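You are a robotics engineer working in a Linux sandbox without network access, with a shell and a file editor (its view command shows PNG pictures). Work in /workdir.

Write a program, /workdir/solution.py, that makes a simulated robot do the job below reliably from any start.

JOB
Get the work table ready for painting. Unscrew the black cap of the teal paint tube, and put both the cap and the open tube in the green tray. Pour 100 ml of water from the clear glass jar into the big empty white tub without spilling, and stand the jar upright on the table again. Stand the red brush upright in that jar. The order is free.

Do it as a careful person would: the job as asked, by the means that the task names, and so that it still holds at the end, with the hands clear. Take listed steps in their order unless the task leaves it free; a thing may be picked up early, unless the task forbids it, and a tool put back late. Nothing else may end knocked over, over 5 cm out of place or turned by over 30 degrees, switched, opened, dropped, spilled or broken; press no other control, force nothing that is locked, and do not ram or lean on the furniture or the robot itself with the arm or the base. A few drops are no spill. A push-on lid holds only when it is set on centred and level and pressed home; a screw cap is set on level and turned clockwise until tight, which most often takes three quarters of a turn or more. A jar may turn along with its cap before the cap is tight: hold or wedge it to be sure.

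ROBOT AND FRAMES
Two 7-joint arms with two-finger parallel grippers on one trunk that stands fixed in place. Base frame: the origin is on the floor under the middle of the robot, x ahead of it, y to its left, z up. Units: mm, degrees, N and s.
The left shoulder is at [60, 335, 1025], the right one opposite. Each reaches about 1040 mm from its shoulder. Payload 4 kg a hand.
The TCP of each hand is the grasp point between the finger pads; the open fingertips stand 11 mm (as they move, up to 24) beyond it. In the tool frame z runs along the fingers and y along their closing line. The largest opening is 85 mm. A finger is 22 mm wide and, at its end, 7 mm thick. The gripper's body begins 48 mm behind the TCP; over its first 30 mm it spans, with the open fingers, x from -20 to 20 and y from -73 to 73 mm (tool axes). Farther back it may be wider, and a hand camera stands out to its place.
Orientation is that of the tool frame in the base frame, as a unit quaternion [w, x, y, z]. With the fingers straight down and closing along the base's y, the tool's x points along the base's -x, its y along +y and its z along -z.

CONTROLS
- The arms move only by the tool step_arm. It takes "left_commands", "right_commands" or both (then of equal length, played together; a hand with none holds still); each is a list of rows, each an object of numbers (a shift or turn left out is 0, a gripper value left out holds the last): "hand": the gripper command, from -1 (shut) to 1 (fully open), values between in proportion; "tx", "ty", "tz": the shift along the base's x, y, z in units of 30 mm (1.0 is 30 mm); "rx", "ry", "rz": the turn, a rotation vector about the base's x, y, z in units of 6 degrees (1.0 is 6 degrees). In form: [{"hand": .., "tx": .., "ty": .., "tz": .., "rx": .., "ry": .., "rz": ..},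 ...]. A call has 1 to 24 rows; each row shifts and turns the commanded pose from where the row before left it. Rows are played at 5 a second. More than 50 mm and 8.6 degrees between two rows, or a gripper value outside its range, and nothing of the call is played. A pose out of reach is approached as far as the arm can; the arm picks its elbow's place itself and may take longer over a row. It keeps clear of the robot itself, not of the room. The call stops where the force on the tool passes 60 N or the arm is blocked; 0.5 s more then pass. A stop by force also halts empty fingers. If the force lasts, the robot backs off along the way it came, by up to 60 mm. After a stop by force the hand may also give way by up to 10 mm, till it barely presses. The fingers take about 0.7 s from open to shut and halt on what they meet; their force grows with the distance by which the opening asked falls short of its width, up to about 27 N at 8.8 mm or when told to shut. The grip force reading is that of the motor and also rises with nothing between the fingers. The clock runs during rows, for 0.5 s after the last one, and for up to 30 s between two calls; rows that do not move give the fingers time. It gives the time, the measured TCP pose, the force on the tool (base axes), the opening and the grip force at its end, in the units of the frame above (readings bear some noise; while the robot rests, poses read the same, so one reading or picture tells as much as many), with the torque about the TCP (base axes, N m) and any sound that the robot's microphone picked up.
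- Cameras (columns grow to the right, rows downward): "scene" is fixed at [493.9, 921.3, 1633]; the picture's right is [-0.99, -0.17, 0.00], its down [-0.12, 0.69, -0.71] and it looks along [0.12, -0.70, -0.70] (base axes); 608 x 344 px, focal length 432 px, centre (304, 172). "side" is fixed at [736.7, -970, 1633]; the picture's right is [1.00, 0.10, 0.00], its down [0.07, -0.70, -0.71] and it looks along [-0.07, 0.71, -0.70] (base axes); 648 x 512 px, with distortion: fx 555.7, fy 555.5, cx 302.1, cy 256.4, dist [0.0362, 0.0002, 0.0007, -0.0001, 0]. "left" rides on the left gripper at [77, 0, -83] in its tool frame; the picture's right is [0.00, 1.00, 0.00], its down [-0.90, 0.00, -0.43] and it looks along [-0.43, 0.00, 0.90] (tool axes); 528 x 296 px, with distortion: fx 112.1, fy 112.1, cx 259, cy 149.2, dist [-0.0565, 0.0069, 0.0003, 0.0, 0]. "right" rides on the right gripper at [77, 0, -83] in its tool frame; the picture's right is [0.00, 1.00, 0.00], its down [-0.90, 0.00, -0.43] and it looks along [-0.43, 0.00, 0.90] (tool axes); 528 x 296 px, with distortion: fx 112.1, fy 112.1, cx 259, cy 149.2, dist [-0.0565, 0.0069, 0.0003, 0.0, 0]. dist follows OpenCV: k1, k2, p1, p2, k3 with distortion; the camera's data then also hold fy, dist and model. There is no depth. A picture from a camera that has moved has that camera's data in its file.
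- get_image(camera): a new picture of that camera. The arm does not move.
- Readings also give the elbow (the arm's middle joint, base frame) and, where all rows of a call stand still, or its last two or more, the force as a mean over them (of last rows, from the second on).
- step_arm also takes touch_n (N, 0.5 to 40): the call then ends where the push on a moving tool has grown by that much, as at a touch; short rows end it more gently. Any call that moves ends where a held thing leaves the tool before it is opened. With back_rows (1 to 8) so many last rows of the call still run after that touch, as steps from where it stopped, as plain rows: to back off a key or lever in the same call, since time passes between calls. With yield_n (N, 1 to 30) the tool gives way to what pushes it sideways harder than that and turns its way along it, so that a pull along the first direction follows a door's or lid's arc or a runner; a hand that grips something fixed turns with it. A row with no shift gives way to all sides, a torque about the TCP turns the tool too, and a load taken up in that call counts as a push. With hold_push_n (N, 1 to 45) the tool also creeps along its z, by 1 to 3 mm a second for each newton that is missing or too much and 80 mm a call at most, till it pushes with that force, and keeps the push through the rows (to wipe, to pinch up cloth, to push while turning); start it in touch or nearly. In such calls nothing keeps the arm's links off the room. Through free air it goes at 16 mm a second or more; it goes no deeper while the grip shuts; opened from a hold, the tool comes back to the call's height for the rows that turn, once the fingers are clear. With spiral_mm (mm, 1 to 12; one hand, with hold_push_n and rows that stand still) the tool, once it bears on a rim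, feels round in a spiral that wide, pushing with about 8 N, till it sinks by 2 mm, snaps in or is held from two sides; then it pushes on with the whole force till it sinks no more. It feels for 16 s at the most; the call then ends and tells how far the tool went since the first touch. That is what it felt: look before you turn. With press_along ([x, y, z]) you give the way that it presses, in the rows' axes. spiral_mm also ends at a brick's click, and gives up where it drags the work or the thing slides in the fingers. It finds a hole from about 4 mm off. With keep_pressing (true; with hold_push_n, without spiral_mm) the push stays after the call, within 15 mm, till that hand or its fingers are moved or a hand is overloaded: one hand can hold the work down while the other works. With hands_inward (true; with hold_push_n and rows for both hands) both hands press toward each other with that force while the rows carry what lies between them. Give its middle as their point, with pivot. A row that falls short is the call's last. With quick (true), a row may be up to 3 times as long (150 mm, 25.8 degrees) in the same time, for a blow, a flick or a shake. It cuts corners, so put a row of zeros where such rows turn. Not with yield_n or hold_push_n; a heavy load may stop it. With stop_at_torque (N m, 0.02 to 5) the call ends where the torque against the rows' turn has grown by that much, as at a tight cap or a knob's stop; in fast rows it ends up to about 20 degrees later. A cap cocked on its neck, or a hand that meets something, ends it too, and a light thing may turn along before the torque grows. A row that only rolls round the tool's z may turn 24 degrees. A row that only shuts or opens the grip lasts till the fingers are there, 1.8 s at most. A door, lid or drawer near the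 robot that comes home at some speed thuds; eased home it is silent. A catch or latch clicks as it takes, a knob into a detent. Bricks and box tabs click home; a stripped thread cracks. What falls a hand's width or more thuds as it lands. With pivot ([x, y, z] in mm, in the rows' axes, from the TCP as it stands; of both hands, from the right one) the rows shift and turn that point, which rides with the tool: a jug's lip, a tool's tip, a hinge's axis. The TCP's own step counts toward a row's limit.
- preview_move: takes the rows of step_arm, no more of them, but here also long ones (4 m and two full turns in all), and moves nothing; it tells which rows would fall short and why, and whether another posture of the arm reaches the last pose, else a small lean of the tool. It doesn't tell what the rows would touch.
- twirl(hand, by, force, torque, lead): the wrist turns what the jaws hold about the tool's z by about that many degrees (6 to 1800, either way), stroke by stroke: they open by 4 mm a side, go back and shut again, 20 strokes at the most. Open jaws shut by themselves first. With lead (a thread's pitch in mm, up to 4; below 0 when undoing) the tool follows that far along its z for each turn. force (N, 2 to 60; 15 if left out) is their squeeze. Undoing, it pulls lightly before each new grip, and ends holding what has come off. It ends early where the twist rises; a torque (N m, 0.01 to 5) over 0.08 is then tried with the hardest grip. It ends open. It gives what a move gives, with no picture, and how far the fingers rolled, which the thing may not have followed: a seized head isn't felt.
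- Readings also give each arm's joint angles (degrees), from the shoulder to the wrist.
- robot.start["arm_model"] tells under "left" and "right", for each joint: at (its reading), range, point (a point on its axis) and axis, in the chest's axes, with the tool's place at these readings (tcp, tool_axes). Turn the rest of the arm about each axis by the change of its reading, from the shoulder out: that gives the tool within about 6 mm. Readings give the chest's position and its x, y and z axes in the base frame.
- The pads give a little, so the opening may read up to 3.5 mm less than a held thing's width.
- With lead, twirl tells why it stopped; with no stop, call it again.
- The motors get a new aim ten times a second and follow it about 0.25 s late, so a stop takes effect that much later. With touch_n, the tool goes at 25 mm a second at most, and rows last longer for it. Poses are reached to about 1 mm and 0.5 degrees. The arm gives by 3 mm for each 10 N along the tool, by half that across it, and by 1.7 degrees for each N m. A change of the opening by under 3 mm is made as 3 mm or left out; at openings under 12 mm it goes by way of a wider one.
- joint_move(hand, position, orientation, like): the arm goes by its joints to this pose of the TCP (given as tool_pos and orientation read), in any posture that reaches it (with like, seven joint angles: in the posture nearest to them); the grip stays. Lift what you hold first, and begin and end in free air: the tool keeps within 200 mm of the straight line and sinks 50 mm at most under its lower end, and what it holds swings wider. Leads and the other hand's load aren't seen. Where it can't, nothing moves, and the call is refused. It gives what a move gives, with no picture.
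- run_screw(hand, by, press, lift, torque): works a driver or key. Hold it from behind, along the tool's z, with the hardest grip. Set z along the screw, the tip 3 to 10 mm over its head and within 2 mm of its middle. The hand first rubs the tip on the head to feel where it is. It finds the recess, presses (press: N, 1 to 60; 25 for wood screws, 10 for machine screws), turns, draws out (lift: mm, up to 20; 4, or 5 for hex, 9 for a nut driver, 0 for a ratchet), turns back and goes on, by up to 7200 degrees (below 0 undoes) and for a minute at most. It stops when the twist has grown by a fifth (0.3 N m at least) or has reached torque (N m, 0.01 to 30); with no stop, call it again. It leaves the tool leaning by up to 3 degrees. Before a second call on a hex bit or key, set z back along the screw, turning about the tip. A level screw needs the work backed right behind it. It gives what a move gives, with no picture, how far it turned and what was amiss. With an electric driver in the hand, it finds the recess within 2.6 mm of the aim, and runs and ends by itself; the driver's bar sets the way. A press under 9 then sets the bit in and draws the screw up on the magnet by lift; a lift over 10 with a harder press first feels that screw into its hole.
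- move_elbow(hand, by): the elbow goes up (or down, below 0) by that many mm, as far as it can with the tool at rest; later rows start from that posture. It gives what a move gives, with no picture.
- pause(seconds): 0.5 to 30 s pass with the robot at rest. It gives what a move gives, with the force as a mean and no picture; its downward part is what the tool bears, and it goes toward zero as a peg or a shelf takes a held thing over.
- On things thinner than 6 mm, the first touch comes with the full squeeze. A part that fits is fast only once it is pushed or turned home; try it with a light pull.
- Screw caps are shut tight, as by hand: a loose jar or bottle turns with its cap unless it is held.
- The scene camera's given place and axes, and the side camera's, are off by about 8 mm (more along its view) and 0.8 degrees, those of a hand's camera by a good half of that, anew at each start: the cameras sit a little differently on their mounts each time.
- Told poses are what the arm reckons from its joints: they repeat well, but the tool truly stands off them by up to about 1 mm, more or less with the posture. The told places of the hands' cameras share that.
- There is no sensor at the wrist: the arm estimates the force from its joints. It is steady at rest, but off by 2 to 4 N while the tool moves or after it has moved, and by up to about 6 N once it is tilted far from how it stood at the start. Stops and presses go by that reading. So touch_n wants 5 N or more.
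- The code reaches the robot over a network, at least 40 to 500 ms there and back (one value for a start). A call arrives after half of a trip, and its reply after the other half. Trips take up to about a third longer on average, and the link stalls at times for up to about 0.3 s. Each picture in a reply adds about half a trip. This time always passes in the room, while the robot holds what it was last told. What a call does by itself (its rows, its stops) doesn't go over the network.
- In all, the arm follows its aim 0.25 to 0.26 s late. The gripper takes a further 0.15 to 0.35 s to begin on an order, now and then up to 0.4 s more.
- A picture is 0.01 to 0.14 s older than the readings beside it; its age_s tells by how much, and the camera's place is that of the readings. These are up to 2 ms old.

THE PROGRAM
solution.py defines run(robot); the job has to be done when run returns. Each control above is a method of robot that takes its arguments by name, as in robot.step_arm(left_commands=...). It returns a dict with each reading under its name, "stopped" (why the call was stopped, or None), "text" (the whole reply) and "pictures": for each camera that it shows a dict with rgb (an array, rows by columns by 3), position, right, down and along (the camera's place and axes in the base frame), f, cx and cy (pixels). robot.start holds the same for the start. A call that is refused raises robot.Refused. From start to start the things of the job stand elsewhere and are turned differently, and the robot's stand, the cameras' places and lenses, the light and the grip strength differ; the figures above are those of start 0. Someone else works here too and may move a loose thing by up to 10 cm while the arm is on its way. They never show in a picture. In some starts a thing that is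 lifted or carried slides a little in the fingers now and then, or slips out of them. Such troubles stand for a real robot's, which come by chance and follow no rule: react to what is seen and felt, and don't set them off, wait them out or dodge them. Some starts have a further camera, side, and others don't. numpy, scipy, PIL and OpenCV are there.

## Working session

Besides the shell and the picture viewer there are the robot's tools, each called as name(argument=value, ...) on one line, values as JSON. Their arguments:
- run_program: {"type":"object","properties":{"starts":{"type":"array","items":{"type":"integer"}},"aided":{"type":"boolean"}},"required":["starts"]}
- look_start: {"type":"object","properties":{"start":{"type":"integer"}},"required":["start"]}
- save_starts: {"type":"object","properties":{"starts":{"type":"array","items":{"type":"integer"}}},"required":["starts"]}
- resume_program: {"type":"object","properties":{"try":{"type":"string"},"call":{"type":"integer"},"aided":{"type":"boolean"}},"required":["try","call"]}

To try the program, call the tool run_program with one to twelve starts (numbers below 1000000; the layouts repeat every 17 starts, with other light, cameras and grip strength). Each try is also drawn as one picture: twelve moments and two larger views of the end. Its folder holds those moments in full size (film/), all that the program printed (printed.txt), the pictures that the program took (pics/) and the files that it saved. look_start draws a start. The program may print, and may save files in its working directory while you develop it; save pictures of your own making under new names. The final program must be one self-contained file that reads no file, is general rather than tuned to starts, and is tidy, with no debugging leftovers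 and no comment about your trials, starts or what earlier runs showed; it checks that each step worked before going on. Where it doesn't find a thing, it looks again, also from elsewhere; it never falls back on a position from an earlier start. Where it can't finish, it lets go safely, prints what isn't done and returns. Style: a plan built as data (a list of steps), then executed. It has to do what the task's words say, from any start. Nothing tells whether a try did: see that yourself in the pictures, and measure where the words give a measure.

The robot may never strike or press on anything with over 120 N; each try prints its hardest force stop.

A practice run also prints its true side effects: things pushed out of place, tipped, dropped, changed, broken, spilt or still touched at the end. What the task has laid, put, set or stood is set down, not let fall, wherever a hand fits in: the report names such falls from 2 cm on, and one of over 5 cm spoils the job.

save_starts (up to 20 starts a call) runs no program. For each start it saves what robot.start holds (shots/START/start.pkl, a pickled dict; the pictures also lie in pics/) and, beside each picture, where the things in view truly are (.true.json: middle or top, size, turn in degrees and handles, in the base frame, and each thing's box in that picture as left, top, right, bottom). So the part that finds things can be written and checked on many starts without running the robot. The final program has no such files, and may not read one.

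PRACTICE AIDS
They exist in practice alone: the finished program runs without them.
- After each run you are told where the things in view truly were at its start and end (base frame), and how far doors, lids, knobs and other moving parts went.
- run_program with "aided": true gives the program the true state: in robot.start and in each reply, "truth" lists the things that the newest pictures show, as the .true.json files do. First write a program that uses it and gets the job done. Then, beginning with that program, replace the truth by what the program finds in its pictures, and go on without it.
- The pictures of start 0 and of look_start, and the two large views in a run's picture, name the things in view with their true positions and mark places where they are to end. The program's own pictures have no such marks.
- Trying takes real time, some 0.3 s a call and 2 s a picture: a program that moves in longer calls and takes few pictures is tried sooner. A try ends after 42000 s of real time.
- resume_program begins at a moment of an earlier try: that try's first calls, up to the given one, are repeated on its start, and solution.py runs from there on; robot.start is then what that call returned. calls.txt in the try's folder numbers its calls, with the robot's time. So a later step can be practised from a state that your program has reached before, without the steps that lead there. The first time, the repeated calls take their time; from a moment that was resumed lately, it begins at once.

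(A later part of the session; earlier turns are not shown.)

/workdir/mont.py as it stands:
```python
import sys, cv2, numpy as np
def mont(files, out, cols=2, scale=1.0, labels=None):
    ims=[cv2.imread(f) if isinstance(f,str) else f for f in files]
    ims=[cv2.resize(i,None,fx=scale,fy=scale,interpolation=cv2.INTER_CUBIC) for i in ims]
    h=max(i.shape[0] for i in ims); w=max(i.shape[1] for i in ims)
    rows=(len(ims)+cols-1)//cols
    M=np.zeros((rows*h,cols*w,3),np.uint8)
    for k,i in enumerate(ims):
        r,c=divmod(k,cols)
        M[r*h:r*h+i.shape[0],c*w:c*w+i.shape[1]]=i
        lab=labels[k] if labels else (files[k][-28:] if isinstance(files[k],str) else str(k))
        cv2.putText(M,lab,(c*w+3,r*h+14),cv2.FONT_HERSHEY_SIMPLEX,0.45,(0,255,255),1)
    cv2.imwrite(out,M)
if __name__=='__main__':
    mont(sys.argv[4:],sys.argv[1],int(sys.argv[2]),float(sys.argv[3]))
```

```bash
cd /workdir && cat src/c_fit.py src/d_find.py
```

```text
# ---------------------------------------------------------------- fitting outlines

def climb(score, start, reach, rounds=8):
    """The best numbers near start, for a score that rates many guesses at once; and their score."""
    best, reach = np.array(start, float), np.array(reach, float)
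    counts = np.where(reach == 0, 1, 5 if np.count_nonzero(reach) < 4 else 3)
    grid = np.stack(np.meshgrid(*[np.linspace(-1, 1, n) for n in counts]), -1).reshape(-1, len(best))
    for _ in range(rounds):
        guesses = best + grid * reach
        scores = score(guesses)
        best, reach = guesses[scores.argmax()], reach * (0.55 if counts.max() == 5 else 0.7)
    return best, float(scores.max())


def best_of(fits):
    return max(fits, key=lambda fit: fit[1], default=(None, 0.0))


def evidence(views, measure):
    """The mean of measure(view) -> (values, pixels) over all the points that the views show."""
    total = count = 0.0
    for view in views:
        values, pixels = measure(view)
        shown = view.shows(pixels)
        total, count = total + (values * shown).sum(-1), count + shown.sum(-1)
    return total / np.maximum(count, 0.8 * shown.shape[-1])


def outline(views, tone, step, curves):
    """From -1 to 1: how clearly a tone is higher by step inside the closed curves(view) than outside."""
    def measure(view):
        pixels = view.project(curves(view))
        along = np.roll(pixels, -1, -2) - np.roll(pixels, 1, -2)
        out = 1.3 * unit(along[..., ::-1] * [1, -1] + 1e-9)
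        out *= np.sign((out * (pixels - pixels.mean(-2, keepdims=True))).sum((-1, -2), keepdims=True))
        return np.tanh((view.sample(pixels - out, tone) - view.sample(pixels + out, tone)) / step), pixels
    return evidence(views, measure)


def filling(views, tone, points):
    """The mean of a tone at points."""
    def measure(view):
        pixels = view.project(points)
        return view.sample(pixels, tone), pixels
    return evidence(views, measure)


def redder(view, points, axis):
    """How much redder than their surroundings the points of a thin rod are."""
    across = unit(np.cross(axis[..., None, :], view.place - points))
    red = [view.sample(view.project(points + offset * across), "red") for offset in (-12, -2, 2, 12)]
    around = np.maximum(red[0], red[3])
    return (np.tanh((red[1] - around) / 0.6) + np.tanh((red[2] - around) / 0.6)) / 2, view.project(points)


def line(start, end, count):
    return start[..., None, :] + (end - start)[..., None, :] * np.linspace(0, 1, count)[:, None]


def arc(view, centre, axis, radius, far=False):
    """The part of a ring round an axis that faces a camera, or else the rest of it."""
    side = unit(np.cross(axis, view.place - centre) + 1e-9)
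    near = np.cross(side, axis)
    edge = np.arccos(np.minimum(radius / np.maximum(((view.place - centre) * near).sum(-1), 1e-3), 0.95))
    angles = (np.where(far, np.pi - edge, edge)[..., None] * np.linspace(-1, 1, 11))[..., None]
    near = near * np.where(far, -1.0, 1.0)[..., None]
    return centre[..., None, :] + radius * (np.cos(angles) * near[..., None, :] + np.sin(angles) * side[..., None, :])


def joined(a, b, count):
    """The closed curve that two curves make with straight lines between their ends."""
    return np.concatenate([a, line(a[..., -1, :], b[..., -1, :], count)[..., 1:-1, :],
                           b[..., ::-1, :], line(b[..., 0, :], a[..., 0, :], count)[..., 1:-1, :]], -2)


def cylinder(view, base, axis, length, radius, free_base=True):
    """The outline of a cylinder; a base that is not free adjoins something as thick."""
    ahead = ((view.place - base) * axis).sum(-1)
    return joined(arc(view, base, axis, radius, (ahead < 0) & free_base),
                  arc(view, base + np.asarray(length)[..., None] * axis, axis, radius, ahead > length), 10)


# ---------------------------------------------------------------- finding the things

def area(near, reach, step):
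    """The plan to search: round a place, or else all of the table that the hands reach."""
    return Plan((330, -660), (1100, 600), step) if near is None else Plan(near[:2] - reach, near[:2] + reach, step)


def tray_rim(centre, heading, inset=0.0):
    along, across = (TRAY_LENGTH / 2 - inset) * level(heading), (TRAY_WIDTH / 2 - inset) * level(heading + 90)
    sides = (along, across), (-across, along), (-along, -across), (across, -along)
    return np.concatenate([line(centre + a + 0.88 * b, centre + a - 0.88 * b, 12) for a, b in sides], -2)


def find_tray(views, near=None):
    def score(g):
        rim = tray_rim(at(g, TRAY_RIM), g[:, 2])
        return (outline(views, "tray", 0.5, lambda view: rim)
                + 0.5 * filling(views, "tray", tray_rim(at(g, TRAY_RIM), g[:, 2], 12)))

    plan = area(near, 330, 6)
    spot = plan.peaks(plan.mean(plan.blend(views, TRAY_RIM, "tray"), 0, 150), 1, 0)[0]
    g, quality = best_of(climb(score, [*spot, heading], [24, 24, 15]) for heading in range(0, 180, 30))
    return Thing(at(g, TABLE), level(g[2]), quality) if quality > 0.4 else None


def find_tub(views, near=None):
    def score(g):
        top = at(g, TUB_TOP)
        return (outline(views, "light", 0.4, lambda view: ring(top, TUB_RADIUS))
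                - outline(views, "light", 0.2, lambda view: ring(top, TUB_OPENING))) / 2

    plan = area(near, 260, 6)
    light = plan.blend(views, TUB_TOP, "light")
    light[light == 0] = np.median(light[light > 0]) if light.any() else 0
    rim = plan.mean(light, TUB_OPENING + 4, TUB_RADIUS - 4)
    spots = plan.peaks(2 * rim - plan.mean(light, TUB_RADIUS + 4, TUB_RADIUS + 20) - plan.mean(light, 45, TUB_OPENING - 3), 4, 60)
    g, quality = best_of(climb(score, spot, [12, 12]) for spot in spots)
    return Thing(at(g, TABLE), UP, quality) if quality > 0.3 else None


def tube_score(views, centre, axis, flat, capped):
    """How well a tube fits; its crimped tail lies along flat."""
    def body(view):
        shoulder = arc(view, centre + TUBE_SHOULDER * axis, axis, TUBE_RADIUS)
        half = 27 * flat * np.sign(((shoulder[..., -1, :] - shoulder[..., 0, :]) * flat).sum(-1, keepdims=True))
        return joined(line(centre - TUBE_TAIL * axis - half, centre - TUBE_TAIL * axis + half, 9), shoulder, 14)

    def cap(view):
        return cylinder(view, centre + CAP_SEAT * axis, axis, CAP_LENGTH, CAP_RADIUS, False)

    teal = outline(views, "teal", 0.6, body)
    return (teal + 0.6 * outline(views, "dark", 1.0, cap)) / 1.6 if capped else teal


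def find_tube(views, near=None, floor=TABLE, capped=True):
    """The teal tube lying on the table or in the tray."""
    def score(g):
        return tube_score(views, at(g, floor + 14), level(g[:, 2], 5), level(g[:, 2] + 90), capped)

    plan, fits = area(near, 220, 4), []
    teal = plan.blend(views, floor + 20, "teal")
    for spot in plan.peaks(plan.mean(teal, 0, 45), 2, 110):
        weights = teal * (teal > 0.35) * (apart(plan.xy, spot) < 110)
        if weights.sum() > 40:
            middle = np.average(plan.xy.reshape(-1, 2), 0, weights.ravel())
            way = np.linalg.eigh(np.cov(plan.xy.reshape(-1, 2).T, aweights=weights.ravel()))[1][:, 1]
            fits += [climb(score, [*(middle + 14 * w), heading_of(w)], [10, 10, 8]) for w in (way, -way)]
    g, quality = best_of(fits)
    return Thing(at(g, floor + 14), level(g[2], 5), quality) if quality > 0.3 else None


def find_jar(views, near=None, water=62.0, reach=180):
    """The jar by its bluish water and greenish glass; water is about the height of the water over the table."""
    def score(g):
        foot, surface = at(g, TABLE), at(g, TABLE + g[:, 2])
        coloured = soft(np.abs(filling(views, "green", ring(surface, 22, 12)) - 0.03), 0.12, 0.3)
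        return (outline(views, "blue", 0.12, lambda view: ring(surface, JAR_BORE))
                + 0.5 * outline(views, "green", 0.08, lambda view: cylinder(view, foot, UP, JAR_HEIGHT, JAR_RADIUS))
                + 0.5 * outline(views, "dark", 0.25, lambda view: cylinder(view, foot, UP, g[:, 2], JAR_RADIUS))
                - coloured) / 2

    plan = area(near, reach, 4)
    blue, green = (np.clip(plan.blend(views, TABLE + water, tone), -0.25, 0.25) for tone in ("blue", "green"))
    blue -= np.abs(green) > 0.2
    spots = plan.peaks(plan.mean(blue, 0, 32) - plan.mean(np.maximum(blue, -0.25), 42, 60), 8 if near is None else 4, 40)
    g, quality = best_of(climb(score, [*spot, water], [10, 10, 8], 3) for spot in spots)
    g, quality = climb(score, g, [3, 3, 4], 5)
    return Thing(at(g, TABLE), UP, quality, g[2]) if quality > 0.1 else None


def find_brush(views, near=None):
    """The red brush standing in something: its place is that of its upper end."""
    def rod(g):
        return at(g, 900), unit(at(g[:, 2:], 1))

    def score(g):
        middle, axis = rod(g)
        return evidence(views, lambda view: redder(view, line(middle - 45 * axis, middle + 45 * axis, 16), axis))

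    plan = area(near, 170, 5)
    rods = line(plan.points(885), plan.points(915), 3)
    spots = plan.peaks(evidence(views, lambda view: redder(view, rods, UP)), 6, 30)
    g, quality = best_of(climb(score, [*spot, 0, 0], [8, 8, 0.15, 0.15], 5) for spot in spots)
    g, quality = climb(score, g, [2, 2, 0.05, 0.05])
    middle, axis = (x[0] for x in rod(g[None]))
    return Thing(brush_end(views, middle, axis, quality), axis, quality) if quality > 0.25 else None


def find_cap(views, near=None, floor=TABLE):
    """The loose black cap, standing or lying on its side."""
    def standing(g):
        return outline(views, "dark", 1.0, lambda view: cylinder(view, at(g, floor), UP, CAP_LENGTH, CAP_RADIUS))

    def lying(g):
        axis = level(g[:, 2])
        base = at(g, floor + CAP_RADIUS) - CAP_LENGTH / 2 * axis
        return outline(views, "dark", 1.0, lambda view: cylinder(view, base, axis, CAP_LENGTH, CAP_RADIUS))

    plan, fits = area(near, 200, 4), []
    dark = plan.blend(views, floor + 15, "dark")
    dark[dark == 0] = dark.min()
    for spot in plan.peaks(plan.mean(dark, 0, 14) - plan.mean(dark, 28, 40), 5, 40):
        g, quality = climb(standing, spot, [8, 8], 5)
        fits.append((Thing(at(g, floor + CAP_LENGTH / 2), UP, quality), quality))
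        g, quality = best_of(climb(lying, [*g, heading], [5, 5, 30], 5) for heading in (0, 90))
        fits.append((Thing(at(g, floor + CAP_RADIUS), level(g[2]), quality), quality))
    cap, quality = best_of(fits)
    return cap if quality > 0.4 else None


def find_pots(views):
    """The middles of the lids of the paint pots."""
    plan = Plan((450, -350), (950, 400), 5)
    light = plan.blend(views, POT_TOP, "light")
    spots = plan.peaks(plan.mean(light, 20, 34) - plan.mean(light, 43, 55), 12, 50)
    fits = [climb(lambda g: outline(views, "light", 0.4, lambda view: ring(at(g, POT_TOP), POT_RADIUS)), spot, [8, 8], 4)
            for spot in spots]
    return [g for g, quality in fits if quality > 0.3]


def find_held_tube(views, expected, flat, capped):
    """The tube between the fingers, where it may have slid or swung; flat is their closing line."""
    normal = np.cross(expected.axis, flat)

    def tube(g):
        axis = unit(expected.axis + g[:, 3:4] * normal + g[:, 4:5] * flat)
        return expected.place + g[:, :3] @ [expected.axis, normal, flat] + TUBE_HOLD * (expected.axis - axis), axis

    def score(g):
        return tube_score(views, *tube(g), flat, capped)

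    g, quality = best_of(climb(score, [along, 0, 0, swing, 0], [3, 3, 1, 0.06, 0], 3)
                         for along in (-18, -9, 0, 9, 18) for swing in (-0.3, -0.15, 0, 0.15, 0.3))
    g, quality = climb(score, g, [1.5, 1.5, 1, 0.03, 0.02])
    return Thing(*(x[0] for x in tube(g[None])), quality) if quality > 0.25 else None


def find_held_brush(views, expected, grasp):
    """The brush hanging from the fingers at grasp, where it may have slid or swung."""
    sideways = np.linalg.svd(expected.axis[None])[2][1:]

    def rod(g):
        return grasp + g[:, :2] @ sideways, unit(expected.axis + g[:, 2:] @ sideways)

    def score(g):
        held, axis = rod(g)
        return evidence(views, lambda view: redder(view, line(held + 20 * axis, held - 115 * axis, 24), axis))

    g, quality = best_of(climb(score, [0, 0, a, b], [3, 3, 0.08, 0.08], 3) for a in (-0.25, 0, 0.25) for b in (-0.25, 0, 0.25))
    g, quality = climb(score, g, [2, 2, 0.03, 0.03])
    held, axis = (x[0] for x in rod(g[None]))
    return Thing(brush_end(views, held + 12 * axis, axis, quality), axis, quality) if quality > 0.25 else None


def brush_end(views, start, axis, quality):
    """Where the red handle ends, going from start along axis."""
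    points = line(start, start + 120 * axis, 121)
    profile = evidence(views, lambda view: redder(view, points[:, None], axis))
    return points[np.cumsum(profile - 0.4 * quality).argmax()]


FINDERS = {"tray": find_tray, "tub": find_tub, "tube": find_tube, "cap": find_cap, "jar": find_jar, "brush": find_brush}
```

```bash
cd /workdir && cat src/e_arms.py src/f_pour.py
```

```text
# ---------------------------------------------------------------- moving

def eased(paths, speed, spin, ease):
    """Row by row, the poses along each hand's path; the hands keep time and start and stop gently."""
    tracks = {}
    for hand, path in paths.items():
        places = np.array([pose.place for pose in path])
        turns = Rotation.from_matrix([pose.axes for pose in path])
        efforts = np.maximum(np.linalg.norm(np.diff(places, axis=0), axis=1) / speed,
                             np.degrees((turns[1:] * turns[:-1].inv()).magnitude()) / spin)
        tracks[hand] = np.r_[0, np.cumsum(efforts + 1e-3)], places, turns
    count = int(np.ceil(max(times[-1] for times, _, _ in tracks.values())))
    shares = np.clip(np.arange(1 - ease, count + ease) / count, 0, 1)

    def smooth(values):
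        return np.convolve(values, np.ones(ease) / ease, "valid")

    poses = {}
    for hand, (times, places, turns) in tracks.items():
        track = np.stack([smooth(np.interp(shares * times[-1], times, column)) for column in places.T], -1)
        axes = Slerp(times, turns)(np.clip(smooth(shares), 0, 1) * times[-1]).as_matrix()
        poses[hand] = [Pose(*pair) for pair in zip(track, axes)]
    return poses


def row(start, end):
    spin = np.degrees(Rotation.from_matrix(end.axes @ start.axes.T).as_rotvec())
    return dict(zip(("tx", "ty", "tz", "rx", "ry", "rz"), map(float, np.r_[(end.place - start.place) / 30, spin / 6])))


class Arms:
    """The robot's controls, with its latest readings."""

    def __init__(self, robot):
        self.robot, self.readings = robot, dict(robot.start)
        self.mounts = {hand: np.zeros(6) for hand in HANDS}

    def call(self, control, **arguments):
        try:
            reply = getattr(self.robot, control)(**arguments)
        except self.robot.Refused as refusal:
            raise Setback(f"{control} was refused: {refusal}") from None
        self.readings.update(reply)
        return reply

    def pose(self, hand):
        axes = Rotation.from_quat(np.roll(self.readings[hand + "_orientation"], -1)).as_matrix()
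        return Pose(np.array(self.readings[hand + "_tool_pos"], float), axes)

    def opening(self, hand):
        return self.readings[hand + "_gripper_width"]

    def wrist_angle(self, hand):
        return self.readings[hand + "_joint angles"][6]

    def look(self, hand):
        picture = self.call("get_image", camera=hand)["pictures"][hand]
        return View(hand, picture, self.mounts[hand], self.opening(hand))

    def grip(self, hand, opening):
        self.call("step_arm", **{hand + "_commands": [{"hand": opening / 42.5 - 1}]})

    def play(self, poses, openings=None, **options):
        """Goes through poses, one a row; tells why it was stopped, if it was."""
        rows = {hand: [row(*pair) for pair in zip(track, track[1:])] for hand, track in poses.items()}
        for hand, opening in (openings or {}).items():
            rows[hand][0]["hand"] = opening / 42.5 - 1
        for first in range(0, max(map(len, rows.values())), 24):
            commands = {hand + "_commands": part[first:first + 24] for hand, part in rows.items()}
            stopped = self.call("step_arm", **commands, **options)["stopped"]
            if stopped:
                return stopped
        return None

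    def move(self, speed=48.0, spin=8.0, ease=2, openings=None, **paths):
        """Moves one hand or both through free air."""
        stopped = self.play(eased({hand: [self.pose(hand), *path] for hand, path in paths.items()}, speed, spin, ease),
                            openings)
        for hand, path in paths.items():
            if np.linalg.norm(self.pose(hand).place - path[-1].place) > 8:
                raise Setback(f"the {hand} hand fell short ({stopped})")

    def feel(self, hand, goal, force, speed=5.0):
        """Moves slowly till the hand gets there or touches something; tells how far off it ended."""
        self.play(eased({hand: [self.pose(hand), goal]}, speed, 2.0, 1), touch_n=force)
        return float(np.linalg.norm(self.pose(hand).place - goal.place))

    def roll(self, hand, wrist_angle):
        """Turns the wrist's last joint to an angle."""
        start, by = self.pose(hand), self.wrist_angle(hand) - wrist_angle
        angles = np.linspace(0, by, int(abs(by) / 18) + 2)
        self.play({hand: [Pose(start.place, turn(start.axes[:, 2], a) @ start.axes) for a in angles]})

    def swing(self, hand, goal, posture):
        """Goes to a pose by the joints, to end in a posture that leaves room for what follows."""
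        orientation = np.roll(Rotation.from_matrix(goal.axes).as_quat(), 1)
        self.call("joint_move", hand=hand, position=goal.place.tolist(), orientation=orientation.tolist(), like=posture)
        if np.linalg.norm(self.pose(hand).place - goal.place) > 10:
            raise Setback(f"the {hand} arm did not get to its posture")


# ---------------------------------------------------------------- room and reach

SHOULDERS = {"left": np.array([60.0, 335.0, 1025.0]), "right": np.array([60.0, -335.0, 1025.0])}


def reaches(hand, pose):
    return np.linalg.norm(pose.backed(310).place - SHOULDERS[hand]) < 718


def hand_points(pose, opening):
    """Points on the outside of the gripper."""
    half = opening / 2
    sections = (11, half + 8, 14), (11, half + 10, -10), (14, half + 22, -30), (20, half + 31, -48), (20, half + 31, -78)
    fingers = [(a * x, b * y, z) for x, y, z in sections for a in (-1, 1) for b in (-1, -0.5, 0.5, 1) if z < -40 or abs(b) == 1]
    body = [ring(z * UP, 43, 12) for z in (-85, -120, -160, -200, -250)]
    return pose.place + np.concatenate([fingers, *body]) @ pose.axes.T


def clearance(points, obstacles):
    """The least distance from points to upright cylinders (x, y, radius, top)."""
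    aside = apart(points[:, None], obstacles) - obstacles[:, 2]
    return np.maximum(aside, points[:, 2:] - obstacles[:, 3]).min()


def inside(tray, points):
    """How far points lie inside the tray's rim."""
    offset = points - tray.place
    return np.minimum(TRAY_LENGTH / 2 - np.abs(offset @ tray.axis), TRAY_WIDTH / 2 - np.abs(offset @ np.cross(UP, tray.axis)))


def choose(options, what):
    """The best of (merit, option)."""
    options = list(options)
    if not options:
        raise Setback(f"no way to {what} is in reach")
    return max(options, key=lambda option: option[0])[1]


# ---------------------------------------------------------------- pouring

WANTED = 100.0
ML_PER_MM = np.pi * JAR_BORE ** 2 / 1000
POUR = dict(side=1, ahead=0.0, beyond=15.0, rise=7, hold=7, flow=0.6, held_back=0.5)


def tilts(first, last):
    """The jar's tilt row by row: from just short of spilling on to last, a rest, and briskly back."""
    steps = np.r_[first, np.linspace(first, last, POUR["rise"] + 1), np.full(POUR["hold"], last),
                  last - 8.0 * np.arange(1, 7), last - 48.0]
    return np.convolve(np.maximum(steps, 0), [0.5, 0.5], "valid")


def outflow(water, track):
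    """The millilitres that run over the lip, as over a weir, while the jar follows a track of tilts."""
    depth = JAR_HEIGHT - JAR_FLOOR
    x = (np.arange(40) + 0.5) / 20 * JAR_BORE
    strips = 2 * np.sqrt(x * (2 * JAR_BORE - x)) * JAR_BORE / 20 / 1000
    heads = np.linspace(0, 30, 16)
    left = start = (water - JAR_FLOOR) * ML_PER_MM
    for tilt in np.radians(np.interp(np.arange(0, len(track) - 1, 0.25), np.arange(len(track)), track)) + 1e-3:
        holds = np.clip(depth + heads[:, None] / np.cos(tilt) - x * np.tan(tilt), 0, depth) @ strips
        head = max(np.interp(left, holds + 1e-6 * heads, heads) - POUR["held_back"], 0)
        left -= 0.05 * POUR["flow"] * np.pi / 2 * np.sqrt(9810 * JAR_BORE / np.sin(tilt)) * head ** 2 / 1000
    return start - left


def pouring_tilts(water, millilitres):
    """The track of tilts that pours so much from a jar whose water stands so high."""
    first = np.degrees(np.arctan((JAR_HEIGHT - water) / JAR_BORE)) - 10
    try:
        return tilts(first, brentq(lambda last: outflow(water, tilts(first, last)) - millilitres, first, 88, xtol=0.05))
    except ValueError:
        raise Setback("the jar holds too little water") from None


def pouring_pose(held, tub, tilt):
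    """The right hand's pose with the jar tilted so far and its lip low over the tub's mouth."""
    heading = heading_of(tub.place - SHOULDERS["right"])
    way = level(heading + 90 * POUR["side"])
    upright = pose_for(held, np.zeros(3), UP, attitude(heading + POUR["side"] * POUR["ahead"], JAR_TILT))
    tipped = turn(np.cross(UP, way), tilt)
    lip = at(tub.place + POUR["beyond"] * way, TUB_TOP + JAR_HEIGHT * np.cos(np.radians(tilt)) + 16)
    pose = Pose(lip + tipped @ (upright.place - JAR_HEIGHT * UP - JAR_RADIUS * way), tipped @ upright.axes)
    return pose.raised(max(TUB_TOP + 12 - hand_points(pose, 2 * JAR_RADIUS)[:, 2].min(), 0))
```

```bash
cd /workdir && cat src/g_job.py; cat tail.py dry.py dev.py
```

```text
# ---------------------------------------------------------------- the job

# Places to look from, as (TCP, heading, tilt) of the left hand; the right hand's are their mirror images.
FIRST_LOOKS = [((580, 190, 1010), -140, 0), ((520, 230, 1000), -85, 50), ((500, 180, 1000), -40, 20), ((540, 170, 1000), 15, 25)]
FURTHER_LOOKS = [((560, 340, 1060), 5, 15), ((620, 190, 1030), -55, 20), ((470, 190, 1010), -10, 15)]
ASIDE = Pose(np.array([380.0, 620.0, 1120.0]), attitude(-60, 40))

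# Joint angles near which an arm has room for what follows.
ELBOW_UP = [20.0, 25.0, 0.0, 100.0, 0.0, 50.0, 0.0]
ASIDE_POSTURE = [-50.0, 30.0, 20.0, 70.0, -40.0, 110.0, 130.0]
JAR_POSTURE = [10.0, 40.0, 0.0, 125.0, 60.0, -70.0, 0.0]

# For each thing: the opening to come with, the opening to ask for, and the readings that mean it is held.
Grip = namedtuple("Grip", "wide shut least most")
GRIPS = {"tube": Grip(66, 25, 30, 47), "cap": Grip(62, 15, 20, 44), "jar": Grip(85, 0, 72, 83), "brush": Grip(45, 0, 2, 16)}
Load = namedtuple("Load", "name held taken")


def vantage(hand, place, heading, tilt):
    side = 1 if hand == "left" else -1
    return Pose(np.multiply(place, [1.0, side, 1.0]), attitude(side * heading, tilt))


class Job:
    """What is known of the table and what the hands hold, and the steps that change it."""

    def __init__(self, robot):
        self.arms = Arms(robot)
        self.things, self.loads, self.pots = {}, {}, []
        self.capped, self.full, self.poured, self.stowed = True, None, 0.0, set()

    # ------------------------------------------------------------ looking

    def find(self, name, views, near=None):
        if name == "jar":
            known = self.things.get("jar")
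            return find_jar(views, near, known.water if known else 62.0)
        if name not in ("tube", "cap"):
            return FINDERS[name](views, near)
        hints = {"capped": self.capped} if name == "tube" else {}
        thing = FINDERS[name](views, near, **hints)
        if thing and "tray" in self.things and inside(self.things["tray"], thing.place) > 0:
            return FINDERS[name](views, thing.place, TRAY_FLOOR, **hints)
        return thing

    def thing(self, name):
        if name not in self.things:
            raise Setback(f"the {name} has not been found")
        return self.things[name]

    def refind(self, name, views):
        """Finds a thing near where it was; tells how far it is from there."""
        before = self.thing(name)
        now = self.find(name, views, before.place)
        if now is None:
            raise Setback(f"the {name} is not to be seen where it was")
        self.things[name] = now
        return float(apart(now.place, before.place))

    def look_round(self, hands, places):
        views = []
        for place in places:
            self.arms.move(**{hand: [vantage(hand, *place)] for hand in hands})
            views += [self.arms.look(hand) for hand in hands]
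        return views

    def take_stock(self, views):
        """Finds all that is not in a hand; tells what is missing."""
        names = [name for name in FINDERS if not self.holder(name) and not (name == "cap" and self.capped)]
        for name in names:
            known = self.things.pop(name, None)
            thing = known and self.find(name, views, known.place) or self.find(name, views)
            if thing:
                self.things[name] = thing
        return [name for name in names if name not in self.things]

    def survey(self):
        views = self.look_round(HANDS, FIRST_LOOKS)
        self.arms.mounts, agreeing = calibrate(views)
        if self.take_stock(views) or agreeing < 400:
            views += self.look_round(HANDS, FURTHER_LOOKS)
            self.arms.mounts, agreeing = calibrate(views)
            self.take_stock(views)
        self.pots = find_pots(views)

    def obstacles(self, *ignored):
        """What stands on the table, as upright cylinders (x, y, radius, top)."""
        seen = {name: thing for name, thing in self.things.items() if name not in ignored and not self.holder(name)}
        parts = [(*pot, POT_RADIUS, POT_TOP) for pot in self.pots] + [(0, 0, 5000, TABLE)]
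        for name, (place, axis, *_) in seen.items():
            if name == "tray":
                parts += [(*p[:2], 9, TRAY_RIM) for p in tray_rim(place, heading_of(axis), 4)]
            elif name == "tube":
                parts += [(*(place + s * axis)[:2], 25, place[2] + 24) for s in range(-60, 76, 15)]
            elif name == "brush":
                parts += [(*(place - 150 * axis)[:2], 62, TABLE + 105), (*(place - 50 * axis)[:2], 20, place[2])]
            else:
                radius, top = {"tub": (TUB_RADIUS, TUB_TOP), "jar": (JAR_RADIUS, TABLE + JAR_HEIGHT),
                               "cap": (22, place[2] + CAP_RADIUS)}[name]
                parts.append((*place[:2], radius, top))
        return np.array(parts)

    def room(self, pose, opening, *ignored):
        """The hand's clearance at a pose, the table itself left aside."""
        parts = self.obstacles(*ignored)
        return clearance(hand_points(pose, opening), parts[parts[:, 3] > TABLE]) if len(parts) > 1 else np.inf

    # ------------------------------------------------------------ holding

    def holder(self, name):
        return next((hand for hand, load in self.loads.items() if load.name == name), None)

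    def holds(self, hand):
        grip = GRIPS[self.loads[hand].name]
        return grip.least < self.arms.opening(hand) < grip.most

    def carried(self, hand):
        """Where the thing in a hand is; raises if it is gone."""
        if not self.holds(hand):
            raise Setback(f"the {self.loads[hand].name} is not in the {hand} hand")
        return self.arms.pose(hand).carrying(self.loads[hand].held)

    def note(self, hand, name, thing):
        """Remembers how a thing sits in a hand."""
        pose = self.arms.pose(hand)
        self.loads[hand] = Load(name, pose.own(thing), self.loads[hand].taken if hand in self.loads else pose)

    def close_in(self, hand, name, grasp_for, stages, watchers=()):
        """Nears a thing by stages (back, up), finding it anew at each; returns the pose to grasp it in."""
        path = [self.arms.pose(hand).above(960)]
        for _ in range(4):
            for back, up in stages:
                stage = grasp_for(self.thing(name)).backed(back).raised(up)
                self.arms.move(**{hand: path + [stage]}, openings={hand: GRIPS[name].wide})
                path = []
                if self.refind(name, [self.arms.look(camera) for camera in (hand, *watchers)]) > 12:
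                    print(f"The {name} has moved.")
                    path = [stage.raised(60)]
                    break
            else:
                return grasp_for(self.things[name])
        raise Setback(f"the {name} does not stay in one place")

    def grasp(self, hand, name, pose):
        if self.arms.feel(hand, pose, 10) > 5:
            raise Setback(f"the {hand} hand met something on its way to the {name}")
        self.arms.grip(hand, GRIPS[name].shut)
        self.note(hand, name, self.things[name])
        self.carried(hand)

    def set_down(self, hand, pose, gap):
        """Lowers a load from gap above a pose till it stands."""
        self.carried(hand)
        self.arms.feel(hand, pose.raised(-gap), 6, 2.5)
        self.things[self.loads[hand].name] = self.carried(hand)
        if self.arms.pose(hand).place[2] > pose.place[2] + gap - 1:
            raise Setback(f"the {self.loads[hand].name} met something too high up")

    def release(self, hand):
        self.arms.grip(hand, min(self.arms.opening(hand) + 22, 85))
        del self.loads[hand]

    def regroup(self):
        """After a setback: lifts the hands clear and looks over the table again, from other places."""
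        self.arms.call("pause", seconds=1.0)
        for hand in HANDS:
            if hand in self.loads and not self.holds(hand):
                lost = self.loads.pop(hand)
                print(f"The {lost.name} is out of the {hand} hand.")
                self.things[lost.name] = self.arms.pose(hand).carrying(lost.held)
            self.lift_clear(hand)
        lookers = [hand for hand in HANDS if hand not in self.loads or self.loads[hand].name in ("tube", "cap")]
        for hand in HANDS:
            pose, first = self.arms.pose(hand), vantage(hand, *FURTHER_LOOKS[0])
            if hand not in self.loads:
                self.arms.swing(hand, first, ELBOW_UP)
            elif hand in lookers:
                self.arms.roll(hand, np.clip(self.arms.wrist_angle(hand), -60, 60))
                self.arms.move(**{hand: [first]})
            else:
                self.arms.move(**{hand: [Pose(at(first.place, pose.place[2]), pose.axes)]}, speed=25, ease=3)
        self.take_stock(self.look_round(lookers, FURTHER_LOOKS))

    def lift_clear(self, hand):
        pose, name = self.arms.pose(hand), self.loads[hand].name if hand in self.loads else None
        if name is None:
            self.arms.grip(hand, min(self.arms.opening(hand) + 22, 85))
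        if name == "jar":
            path = [pose.raised(20), Pose(pose.above(1000).raised(20).place, pose_for(self.loads[hand].held, 0, UP, pose.axes).axes)]
        elif name in (None, "cap"):
            path = [pose.backed(60), pose.backed(60).above(1020)]
        else:
            path = [pose.above(1120 if name == "brush" else 980)]
        self.arms.play(eased({hand: [pose, *path]}, 25.0, 5.0, 3))

    # ------------------------------------------------------------ tube and cap

    def take_tube(self):
        if self.holder("tube"):
            return
        pose = self.close_in("right", "tube", self.tube_grasp, [(120, 0), (50, 0)])
        self.grasp("right", "tube", pose)
        self.arms.move(right=[pose.above(920)], speed=35)

    @staticmethod
    def tube_grasp(tube):
        return Pose(tube.place + TUBE_HOLD * tube.axis + 8.5 * UP, attitude(heading_of(tube.axis), 25))

    def see_held_tube(self, cameras):
        tube = find_held_tube([self.arms.look(camera) for camera in cameras], self.carried("right"),
                              self.arms.pose("right").axes[:, 1], self.capped)
        if tube is None:
            raise Setback("the tube is not to be seen in the hand")
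        self.note("right", "tube", tube)
        return tube

    def unscrew_cap(self):
        """The right hand holds the tube out to the left hand, which twirls the cap off."""
        def at_cap(tube):
            axes = attitude(heading_of(-tube.axis), angle(tube.axis, UP))
            return Pose(tube.place + (CAP_SEAT + CAP_LENGTH) * tube.axis, axes)

        if not self.capped:
            return
        self.take_tube()
        self.see_held_tube(["right"])
        show = pose_for(self.loads["right"].held, np.array([560.0, -110.0, 910.0]), level(90, 25), attitude(90, 45))
        self.arms.move(right=[show], left=[at_cap(show.carrying(self.loads["right"].held)).backed(110).raised(30)],
                       openings={"left": 56})
        self.arms.move(left=[at_cap(self.see_held_tube(HANDS)).backed(40)])
        tube = self.see_held_tube(HANDS)
        if self.arms.feel("left", at_cap(tube), 10) > 5:
            raise Setback("the left hand met something on its way to the cap")
        wrist_angle = self.arms.wrist_angle("left")
        for _ in range(3):
            reply = self.arms.call("twirl", hand="left", by=-720, lead=-3, force=25, torque=1.0)
            self.carried("right")
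            if "come off" in reply["text"]:
                break
        else:
            raise Setback("the cap did not come off")
        self.capped, pose = False, self.arms.pose("left")
        self.note("left", "cap", Thing(pose.backed(-CAP_LENGTH / 2).place, pose.axes[:, 2]))
        self.arms.move(left=[pose.backed(80)], speed=25)
        self.arms.roll("left", wrist_angle)
        self.carried("left")

    def cap_berth(self):
        """The spot in the tray that is nearest to the left hand."""
        tray = self.thing("tray")
        spots = tray_rim(tray.place, heading_of(tray.axis), 52)
        return spots[apart(spots, SHOULDERS["left"]).argmin()]

    def tube_berth(self):
        """The right hand's pose that lays the tube well inside the tray and leaves room for the cap."""
        tray, held = self.thing("tray"), self.loads["right"].held
        cap = self.things["cap"].place if "cap" in self.stowed else self.cap_berth()

        def options():
            for spot in Plan(tray.place[:2] - 90, tray.place[:2] + 91, 15).points(TRAY_FLOOR + 14).reshape(-1, 3):
                for heading in range(-45, 76, 15):
                    body = line(spot - TUBE_TAIL * level(heading), spot + TUBE_TAIL * level(heading), 5)
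                    margin = inside(tray, body).min()
                    if margin > 38:
                        pose = pose_for(held, spot, level(heading, 5), attitude(heading, 25))
                        if reaches("right", pose):
                            yield 2 * min(margin, 65) + min(apart(body, cap).min(), 120) - 0.1 * abs(heading - 30), pose
        return choose(options(), "lay the tube in the tray")

    def bring_over_tray(self, hand, berth_for, **others):
        """Carries a load over the tray, which is found anew on the way; returns the pose to set it down in."""
        for _ in range(4):
            berth = berth_for()
            self.arms.move(**{hand: [self.arms.pose(hand).above(920), berth.raised(150).backed(20)]}, **others)
            others = {}
            self.carried(hand)
            if self.refind("tray", [self.arms.look(hand)]) < 20:
                return berth
            print("The tray has moved.")
        raise Setback("the tray does not stay in one place")

    def stow_tube(self):
        if self.in_tray("tube"):
            return
        self.take_tube()
        self.bring_over_tray("right", self.tube_berth)
        self.see_held_tube(["right"])
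        berth = self.tube_berth()
        self.arms.move(right=[berth.raised(60), berth.raised(12)], speed=30)
        self.set_down("right", berth, 12)
        self.release("right")
        self.stowed.add("tube")
        self.arms.move(right=[berth.backed(130)], speed=35)
        self.check_in_tray("tube", "right")

    def in_tray(self, name):
        """Whether a thing has been set down in the tray and was last seen there."""
        if name not in self.stowed or self.holder(name) or name not in self.things:
            return False
        thing = self.things[name]
        ends = thing.place + np.outer([-1, 1], thing.axis) * (TUBE_TAIL if name == "tube" else 0)
        return inside(self.thing("tray"), ends).min() > 12

    def check_in_tray(self, name, camera):
        self.refind(name, [self.arms.look(camera)])
        if not self.in_tray(name):
            raise Setback(f"the {name} is not inside the tray")

    def stow_cap(self):
        if self.in_tray("cap"):
            return
        if self.holder("cap") == "left":
< truncated lines 315-383 >
...   # ------------------------------------------------------------ jar and water

    def jar_grasp(self, jar):
        liked = np.interp(jar.place[0], [400, 640], [85, 52])

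        def options():
            for heading in liked + np.arange(-40, 41, 5):
                pose = Pose(jar.place + JAR_HOLD * UP - 5 * level(heading), attitude(heading, JAR_TILT))
                folded = np.linalg.norm(pose.backed(410).place - SHOULDERS["right"]) < 270
                if reaches("right", pose) and not folded:
                    yield min(self.room(pose, 85, "jar"), self.room(pose.backed(60), 85, "jar"), 10) - 0.1 * abs(heading - liked), pose
        return choose(options(), "take the jar")

    def take_jar(self):
        if self.holder("jar"):
            return
        self.arms.move(left=[self.arms.pose("left").above(1020), vantage("left", *FURTHER_LOOKS[0])])
        self.arms.swing("left", ASIDE, ASIDE_POSTURE)
        self.arms.move(right=[self.arms.pose("right").above(1000)])
        self.arms.swing("right", self.jar_grasp(self.thing("jar")).backed(110).raised(170), JAR_POSTURE)
        pose = self.close_in("right", "jar", self.jar_grasp, [(90, 50), (62, 0)])
        self.grasp("right", "jar", pose)
        self.gauge()

    def gauge(self):
        """Reads the water's height in the jar, which stands on the table between the fingers."""
        jar = self.carried("right")
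        jar = find_jar([self.arms.look("right")], jar.place, jar.water, 20)
        if jar is None:
            raise Setback("the water is not to be seen in the jar")
        self.note("right", "jar", jar)
        self.things["jar"] = jar
        self.full = self.full or jar.water
        self.poured = (self.full - jar.water) * ML_PER_MM

    def pour(self):
        self.take_jar()
        held = self.loads["right"].held
        track = pouring_tilts(held.water, WANTED - self.poured)
        for _ in range(4):
            ready = pouring_pose(held, self.thing("tub"), 0).raised(15)
            self.arms.move(right=[self.arms.pose("right").above(ready.place[2]), ready], speed=25, spin=4, ease=4)
            self.carried("right")
            if self.refind("tub", [self.arms.look("left")]) < 12:
                break
            print("The tub has moved.")
        else:
            raise Setback("the tub does not stay in one place")
        self.tip(held, track)

    def tip(self, held, track):
        tub = self.things["tub"]
        self.arms.move(right=[pouring_pose(held, tub, tilt) for tilt in (track[0] / 2, track[0])], spin=6, ease=3)
        self.carried("right")
        water = held.water - outflow(held.water, track) / ML_PER_MM
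        self.loads["right"] = self.loads["right"]._replace(held=held._replace(water=water))
        stopped = self.arms.play({"right": [self.arms.pose("right")] + [pouring_pose(held, tub, tilt) for tilt in track[1:]]})
        if stopped:
            raise Setback(f"the pour was stopped ({stopped})")

    def jar_berth(self):
        """Where the jar stood, or a little farther from the table's edge where there is room."""
        load = self.loads["right"]
        stood, parts = load.taken.carrying(load.held).place, self.obstacles()
        parts = parts[parts[:, 3] > TABLE]

        def options():
            for shift in (0, 12, 24, 36):
                spot = at(stood, TABLE) + [shift, 0, 0]
                pose = pose_for(load.held, spot, UP, load.taken.axes)
                free = min(clearance(spot[None], parts) - JAR_RADIUS - 20, self.room(pose, 85))
                yield min(free, 10) + 0.1 * shift, pose
        return choose(options(), "set the jar down")

    def stand_jar(self):
        if self.holder("jar"):
            berth = self.jar_berth()
            over = pouring_pose(self.loads["right"].held, self.thing("tub"), 0)
            self.arms.move(right=[over, berth.above(over.place[2]), berth.raised(7)], speed=45, spin=6, ease=4)
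            self.set_down("right", berth, 7)
            self.gauge()
        print(f"The jar has given {self.poured:.0f} ml.")
        self.release("right")

    # ------------------------------------------------------------ brush

    def brush_grasp(self, brush):
        def options():
            for tilt in (50, 60, 70, 80):
                heading = heading_of(brush.place - SHOULDERS["left"]) - 8
                axes = attitude(heading, tilt)
                side = unit(axes[:, 1] - (axes[:, 1] @ brush.axis) * brush.axis)
                pose = Pose(brush.place - BRUSH_HOLD * brush.axis, aligning(axes[:, 1], side) @ axes)
                if reaches("left", pose.shifted(135 * brush.axis)):
                    yield -tilt, pose
        return choose(options(), "take the brush")

    def watching(self):
        """The right hand's pose from which its camera sees both the jar and the brush."""
        y = min(self.thing("jar").place[1], self.thing("brush").place[1]) - 215
        return Pose(np.array([600.0, y, 975.0]), attitude(75, JAR_TILT))

    def take_brush(self):
        if self.holder("brush"):
            return
        right, left = self.arms.pose("right").backed(60), self.arms.pose("left")
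        near = self.brush_grasp(self.thing("brush")).backed(150).above(1060)
        self.arms.move(right=[right, right.above(900), self.watching()], left=[left, near])
        pose = self.close_in("left", "brush", self.brush_grasp, [(40, 0)], ["right"])
        self.grasp("left", "brush", pose)
        self.arms.move(left=[pose.shifted(135 * self.things["brush"].axis)], speed=40)

    def brush_pose(self, lift):
        """The left hand's pose with the brush's foot so far over the jar's floor, leaning towards the rim."""
        heading, held = -70, self.loads["left"].held
        axis = level(heading, 90 - 11 * soft(lift, 100, 30))
        foot = self.thing("jar").place + (JAR_FLOOR + lift) * UP + 11 * soft(lift, 100, 30) * level(heading)
        return pose_for(held, foot + BRUSH_LENGTH * axis, axis, attitude(heading, 48))

    def stand_brush(self):
        self.take_brush()
        for _ in range(4):
            over = self.brush_pose(125)
            self.arms.move(left=[self.arms.pose("left").above(over.place[2]), over])
            views = [self.arms.look(camera) for camera in HANDS]
            brush = find_held_brush(views, self.carried("left"), self.arms.pose("left").place)
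            if brush is None:
                raise Setback("the brush is not to be seen in the hand")
            self.note("left", "brush", brush)
            if self.refind("jar", views) < 12:
                break
            print("The jar has moved.")
        else:
            raise Setback("the jar does not stay in one place")
        self.arms.move(left=[self.brush_pose(lift) for lift in (120, 100, 30, 7)], speed=35)
        self.set_down("left", self.brush_pose(0), 7)
        self.release("left")
        pose = self.arms.pose("left")
        self.arms.move(left=[pose.backed(50), pose.backed(120).raised(20)], speed=35)
        self.refind("brush", [self.arms.look(camera) for camera in HANDS])
        brush, jar = self.things["brush"], self.things["jar"]
        foot = brush.place - BRUSH_LENGTH * brush.axis
        if apart(foot, jar.place) > JAR_RADIUS + 8 or angle(brush.axis, UP) > 30:
            raise Setback("the brush does not stand in the jar")

    def put_back(self, hand):
        raise Setback("not written")


PLAN = [
    ("look over the table", Job.survey),
    ("unscrew the cap", Job.unscrew_cap),
    ("put the open tube in the tray", Job.stow_tube),
    ("put the cap in the tray", Job.stow_cap),
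    ("pour the water", Job.pour),
    ("stand the jar on the table", Job.stand_jar),
    ("stand the brush in the jar", Job.stand_brush),
]


def run(robot):
    job = Job(robot)
    for title, step in PLAN:
        for attempt in range(3):
            try:
                if attempt:
                    job.regroup()
                step(job)
                print(f"Done: {title}.")
                break
            except Setback as setback:
                print(f"Setback in '{title}': {setback}.")
        else:
            print(f"Not done: {title}.")
            return


# ================= development wrapper =================
import pickle as _pk, time as _time, sys as _sys
np.set_printoptions(precision=1, suppress=True, linewidth=200)
_NAMES = {'letter tray':'tray','mixing tub':'tub','paint tube':'tube','rinsing jar':'jar','flat brush':'brush'}
_LOG = open('log.txt', 'w', buffering=1)
_T = {}
def _log(*a): print(*a, file=_LOG)
_print = print
def print(*a, **k):
    _print(*a, **k)
    if not k: _print('>>>', *a, file=_LOG)
def _who():
    f = _sys._getframe(2); out = []
    while f:
        if f.f_code.co_name not in ('call','play','_call','_look','<listcomp>','run','_run','<module>') and 'self' in f.f_locals and isinstance(f.f_locals['self'], (Job, Arms)): out.append(f.f_code.co_name)
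        f = f.f_back
    return '<'.join(out[:3])
_call0 = Arms.call
def _call(self, control, **a):
    self.n = getattr(self, 'n', 0) + 1
    try: r = _call0(self, control, **a)
    except Setback as e:
        _log(self.n, 'REFUSED', control, e); raise
    rd = self.readings
    if control == 'get_image':
        for t in r.get('truth') or []: _T[_NAMES.get(t['name'], t['name'])] = t
        _pk.dump(dict(pic=r['pictures'][a['camera']], read={k: v for k, v in rd.items() if k not in ('pictures','arm_model','truth')}, truth=r.get('truth'), who=_who(),
                      things={k: tuple(v) for k, v in _JOB.things.items()}, loads={h: (l.name, tuple(l.held)) for h, l in _JOB.loads.items()}), open('p%03d.pkl' % self.n, 'wb'))
        _log(self.n, 'img', a['camera'], _who(), ' '.join('%s%s/%s' % (_NAMES.get(t['name'], t['name']), np.array(t['centre']).astype(int), t.get('tilt')) for t in r.get('truth') or [] if 'centre' in t))
    else:
        hs = [h for h in HANDS if h + '_commands' in a or a.get('hand') == h]
        _log(self.n, 't%.1f' % rd['t'], control if control != 'step_arm' else 'rows%d' % len(a[hs[0] + '_commands']), _who(),
             ' '.join('%s%s w%.1f g%.0f F%s q%s' % (h[0], np.round(rd[h+'_tool_pos']).astype(int), rd[h+'_gripper_width'], rd[h+'_grasp_force'], np.round(rd[h+'_ft_force']).astype(int), np.round(rd[h+'_joint angles']).astype(int)) for h in hs),
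             'STOP ' + r['stopped'] if r.get('stopped') else '', [l for l in r['text'].split('\n') if ':' not in l or l.split(':')[0].split('_')[0] not in ('t','left','right','chest position','chest axes','stopped','truth')] or '')
    return r
Arms.call = _call
def _wrap(name):
    f = globals()[name]
    def g(*a, **k):
        t0 = _time.process_time(); r = f(*a, **k)
        _log('    ', name, None if r is None else '%s h%.1f r%.1f q%.2f %s' % (r.place, heading_of(r.axis), 90 - angle(r.axis, UP), r.quality, '' if r.water is None else 'w%.1f' % r.water), '%.2fs' % (_time.process_time() - t0))
        return r
    globals()[name] = g
    if name[5:] in FINDERS: FINDERS[name[5:]] = g
for _n in 'find_tray find_tub find_tube find_cap find_jar find_brush find_held_tube find_held_brush'.split(): _wrap(_n)
_init0 = Job.__init__
def _init(self, robot):
    global _JOB
    _JOB = self; _init0(self, robot)
Job.__init__ = _init
_run0 = run
def run(robot):
    try: _run0(robot)
    finally:
        _pk.dump(_JOB.arms.mounts, open('mounts.pk', 'wb')); _log('END t', _JOB.arms.readings['t'])
def _tip(self, held, track): _log('DRY pour', np.round(track))
Job.tip = _tip
import glob, pickle, time, json, os, sys
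exec(''.join(open(f).read() for f in sorted(glob.glob('/workdir/src/*.py'))))
np.set_printoptions(precision=2, suppress=True, linewidth=170)
from mont import mont
def load(run,name,mounts=None):
    d=pickle.load(open(f'{run}/{name}.pkl','rb'))
    rd=d['read']; pos=np.array(d['pic']['position'])
    h=min(('left','right'),key=lambda h:np.linalg.norm(pos-rd[h+'_tool_pos']))
    v=View(h,d['pic'],np.zeros(6) if mounts is None else mounts[h],rd[h+'_gripper_width']); v.read=rd; v.truth={t['name']:t for t in d.get('truth') or []}
    q=rd[h+'_orientation']; v.tool=(np.array(rd[h+'_tool_pos']),Rotation.from_quat([q[1],q[2],q[3],q[0]]).as_matrix())
    return v
SURV=['sr0','sr1','sr2','sr3','sl0','sl1','sl2','sl3']
def bgr(v,g=1.0): return (255*(np.clip(v.rgb[...,::-1],0,255)/255)**g).astype(np.uint8)
def zoom(v,c,r,k,curves=(),g=1.0):
    x,y=int(c[0]),int(c[1]); rx,ry=(r,r) if np.isscalar(r) else r
    im=cv2.copyMakeBorder(bgr(v,g),300,300,300,300,cv2.BORDER_CONSTANT)[y-ry+300:y+ry+300,x-rx+300:x+rx+300]
    im=cv2.resize(im,None,fx=k,fy=k,interpolation=cv2.INTER_CUBIC)
    cols=[(0,0,255),(0,255,0),(255,128,0),(0,255,255),(255,0,255)]
    for n,px in enumerate(curves):
        for p in np.reshape(px,(-1,2)):
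            q=(p-[x-rx,y-ry]+0.5)*k-0.5
            if np.isfinite(q).all() and abs(q).max()<5000: cv2.circle(im,(int(round(q[0])),int(round(q[1]))),1,cols[n%5],-1)
    return im
```

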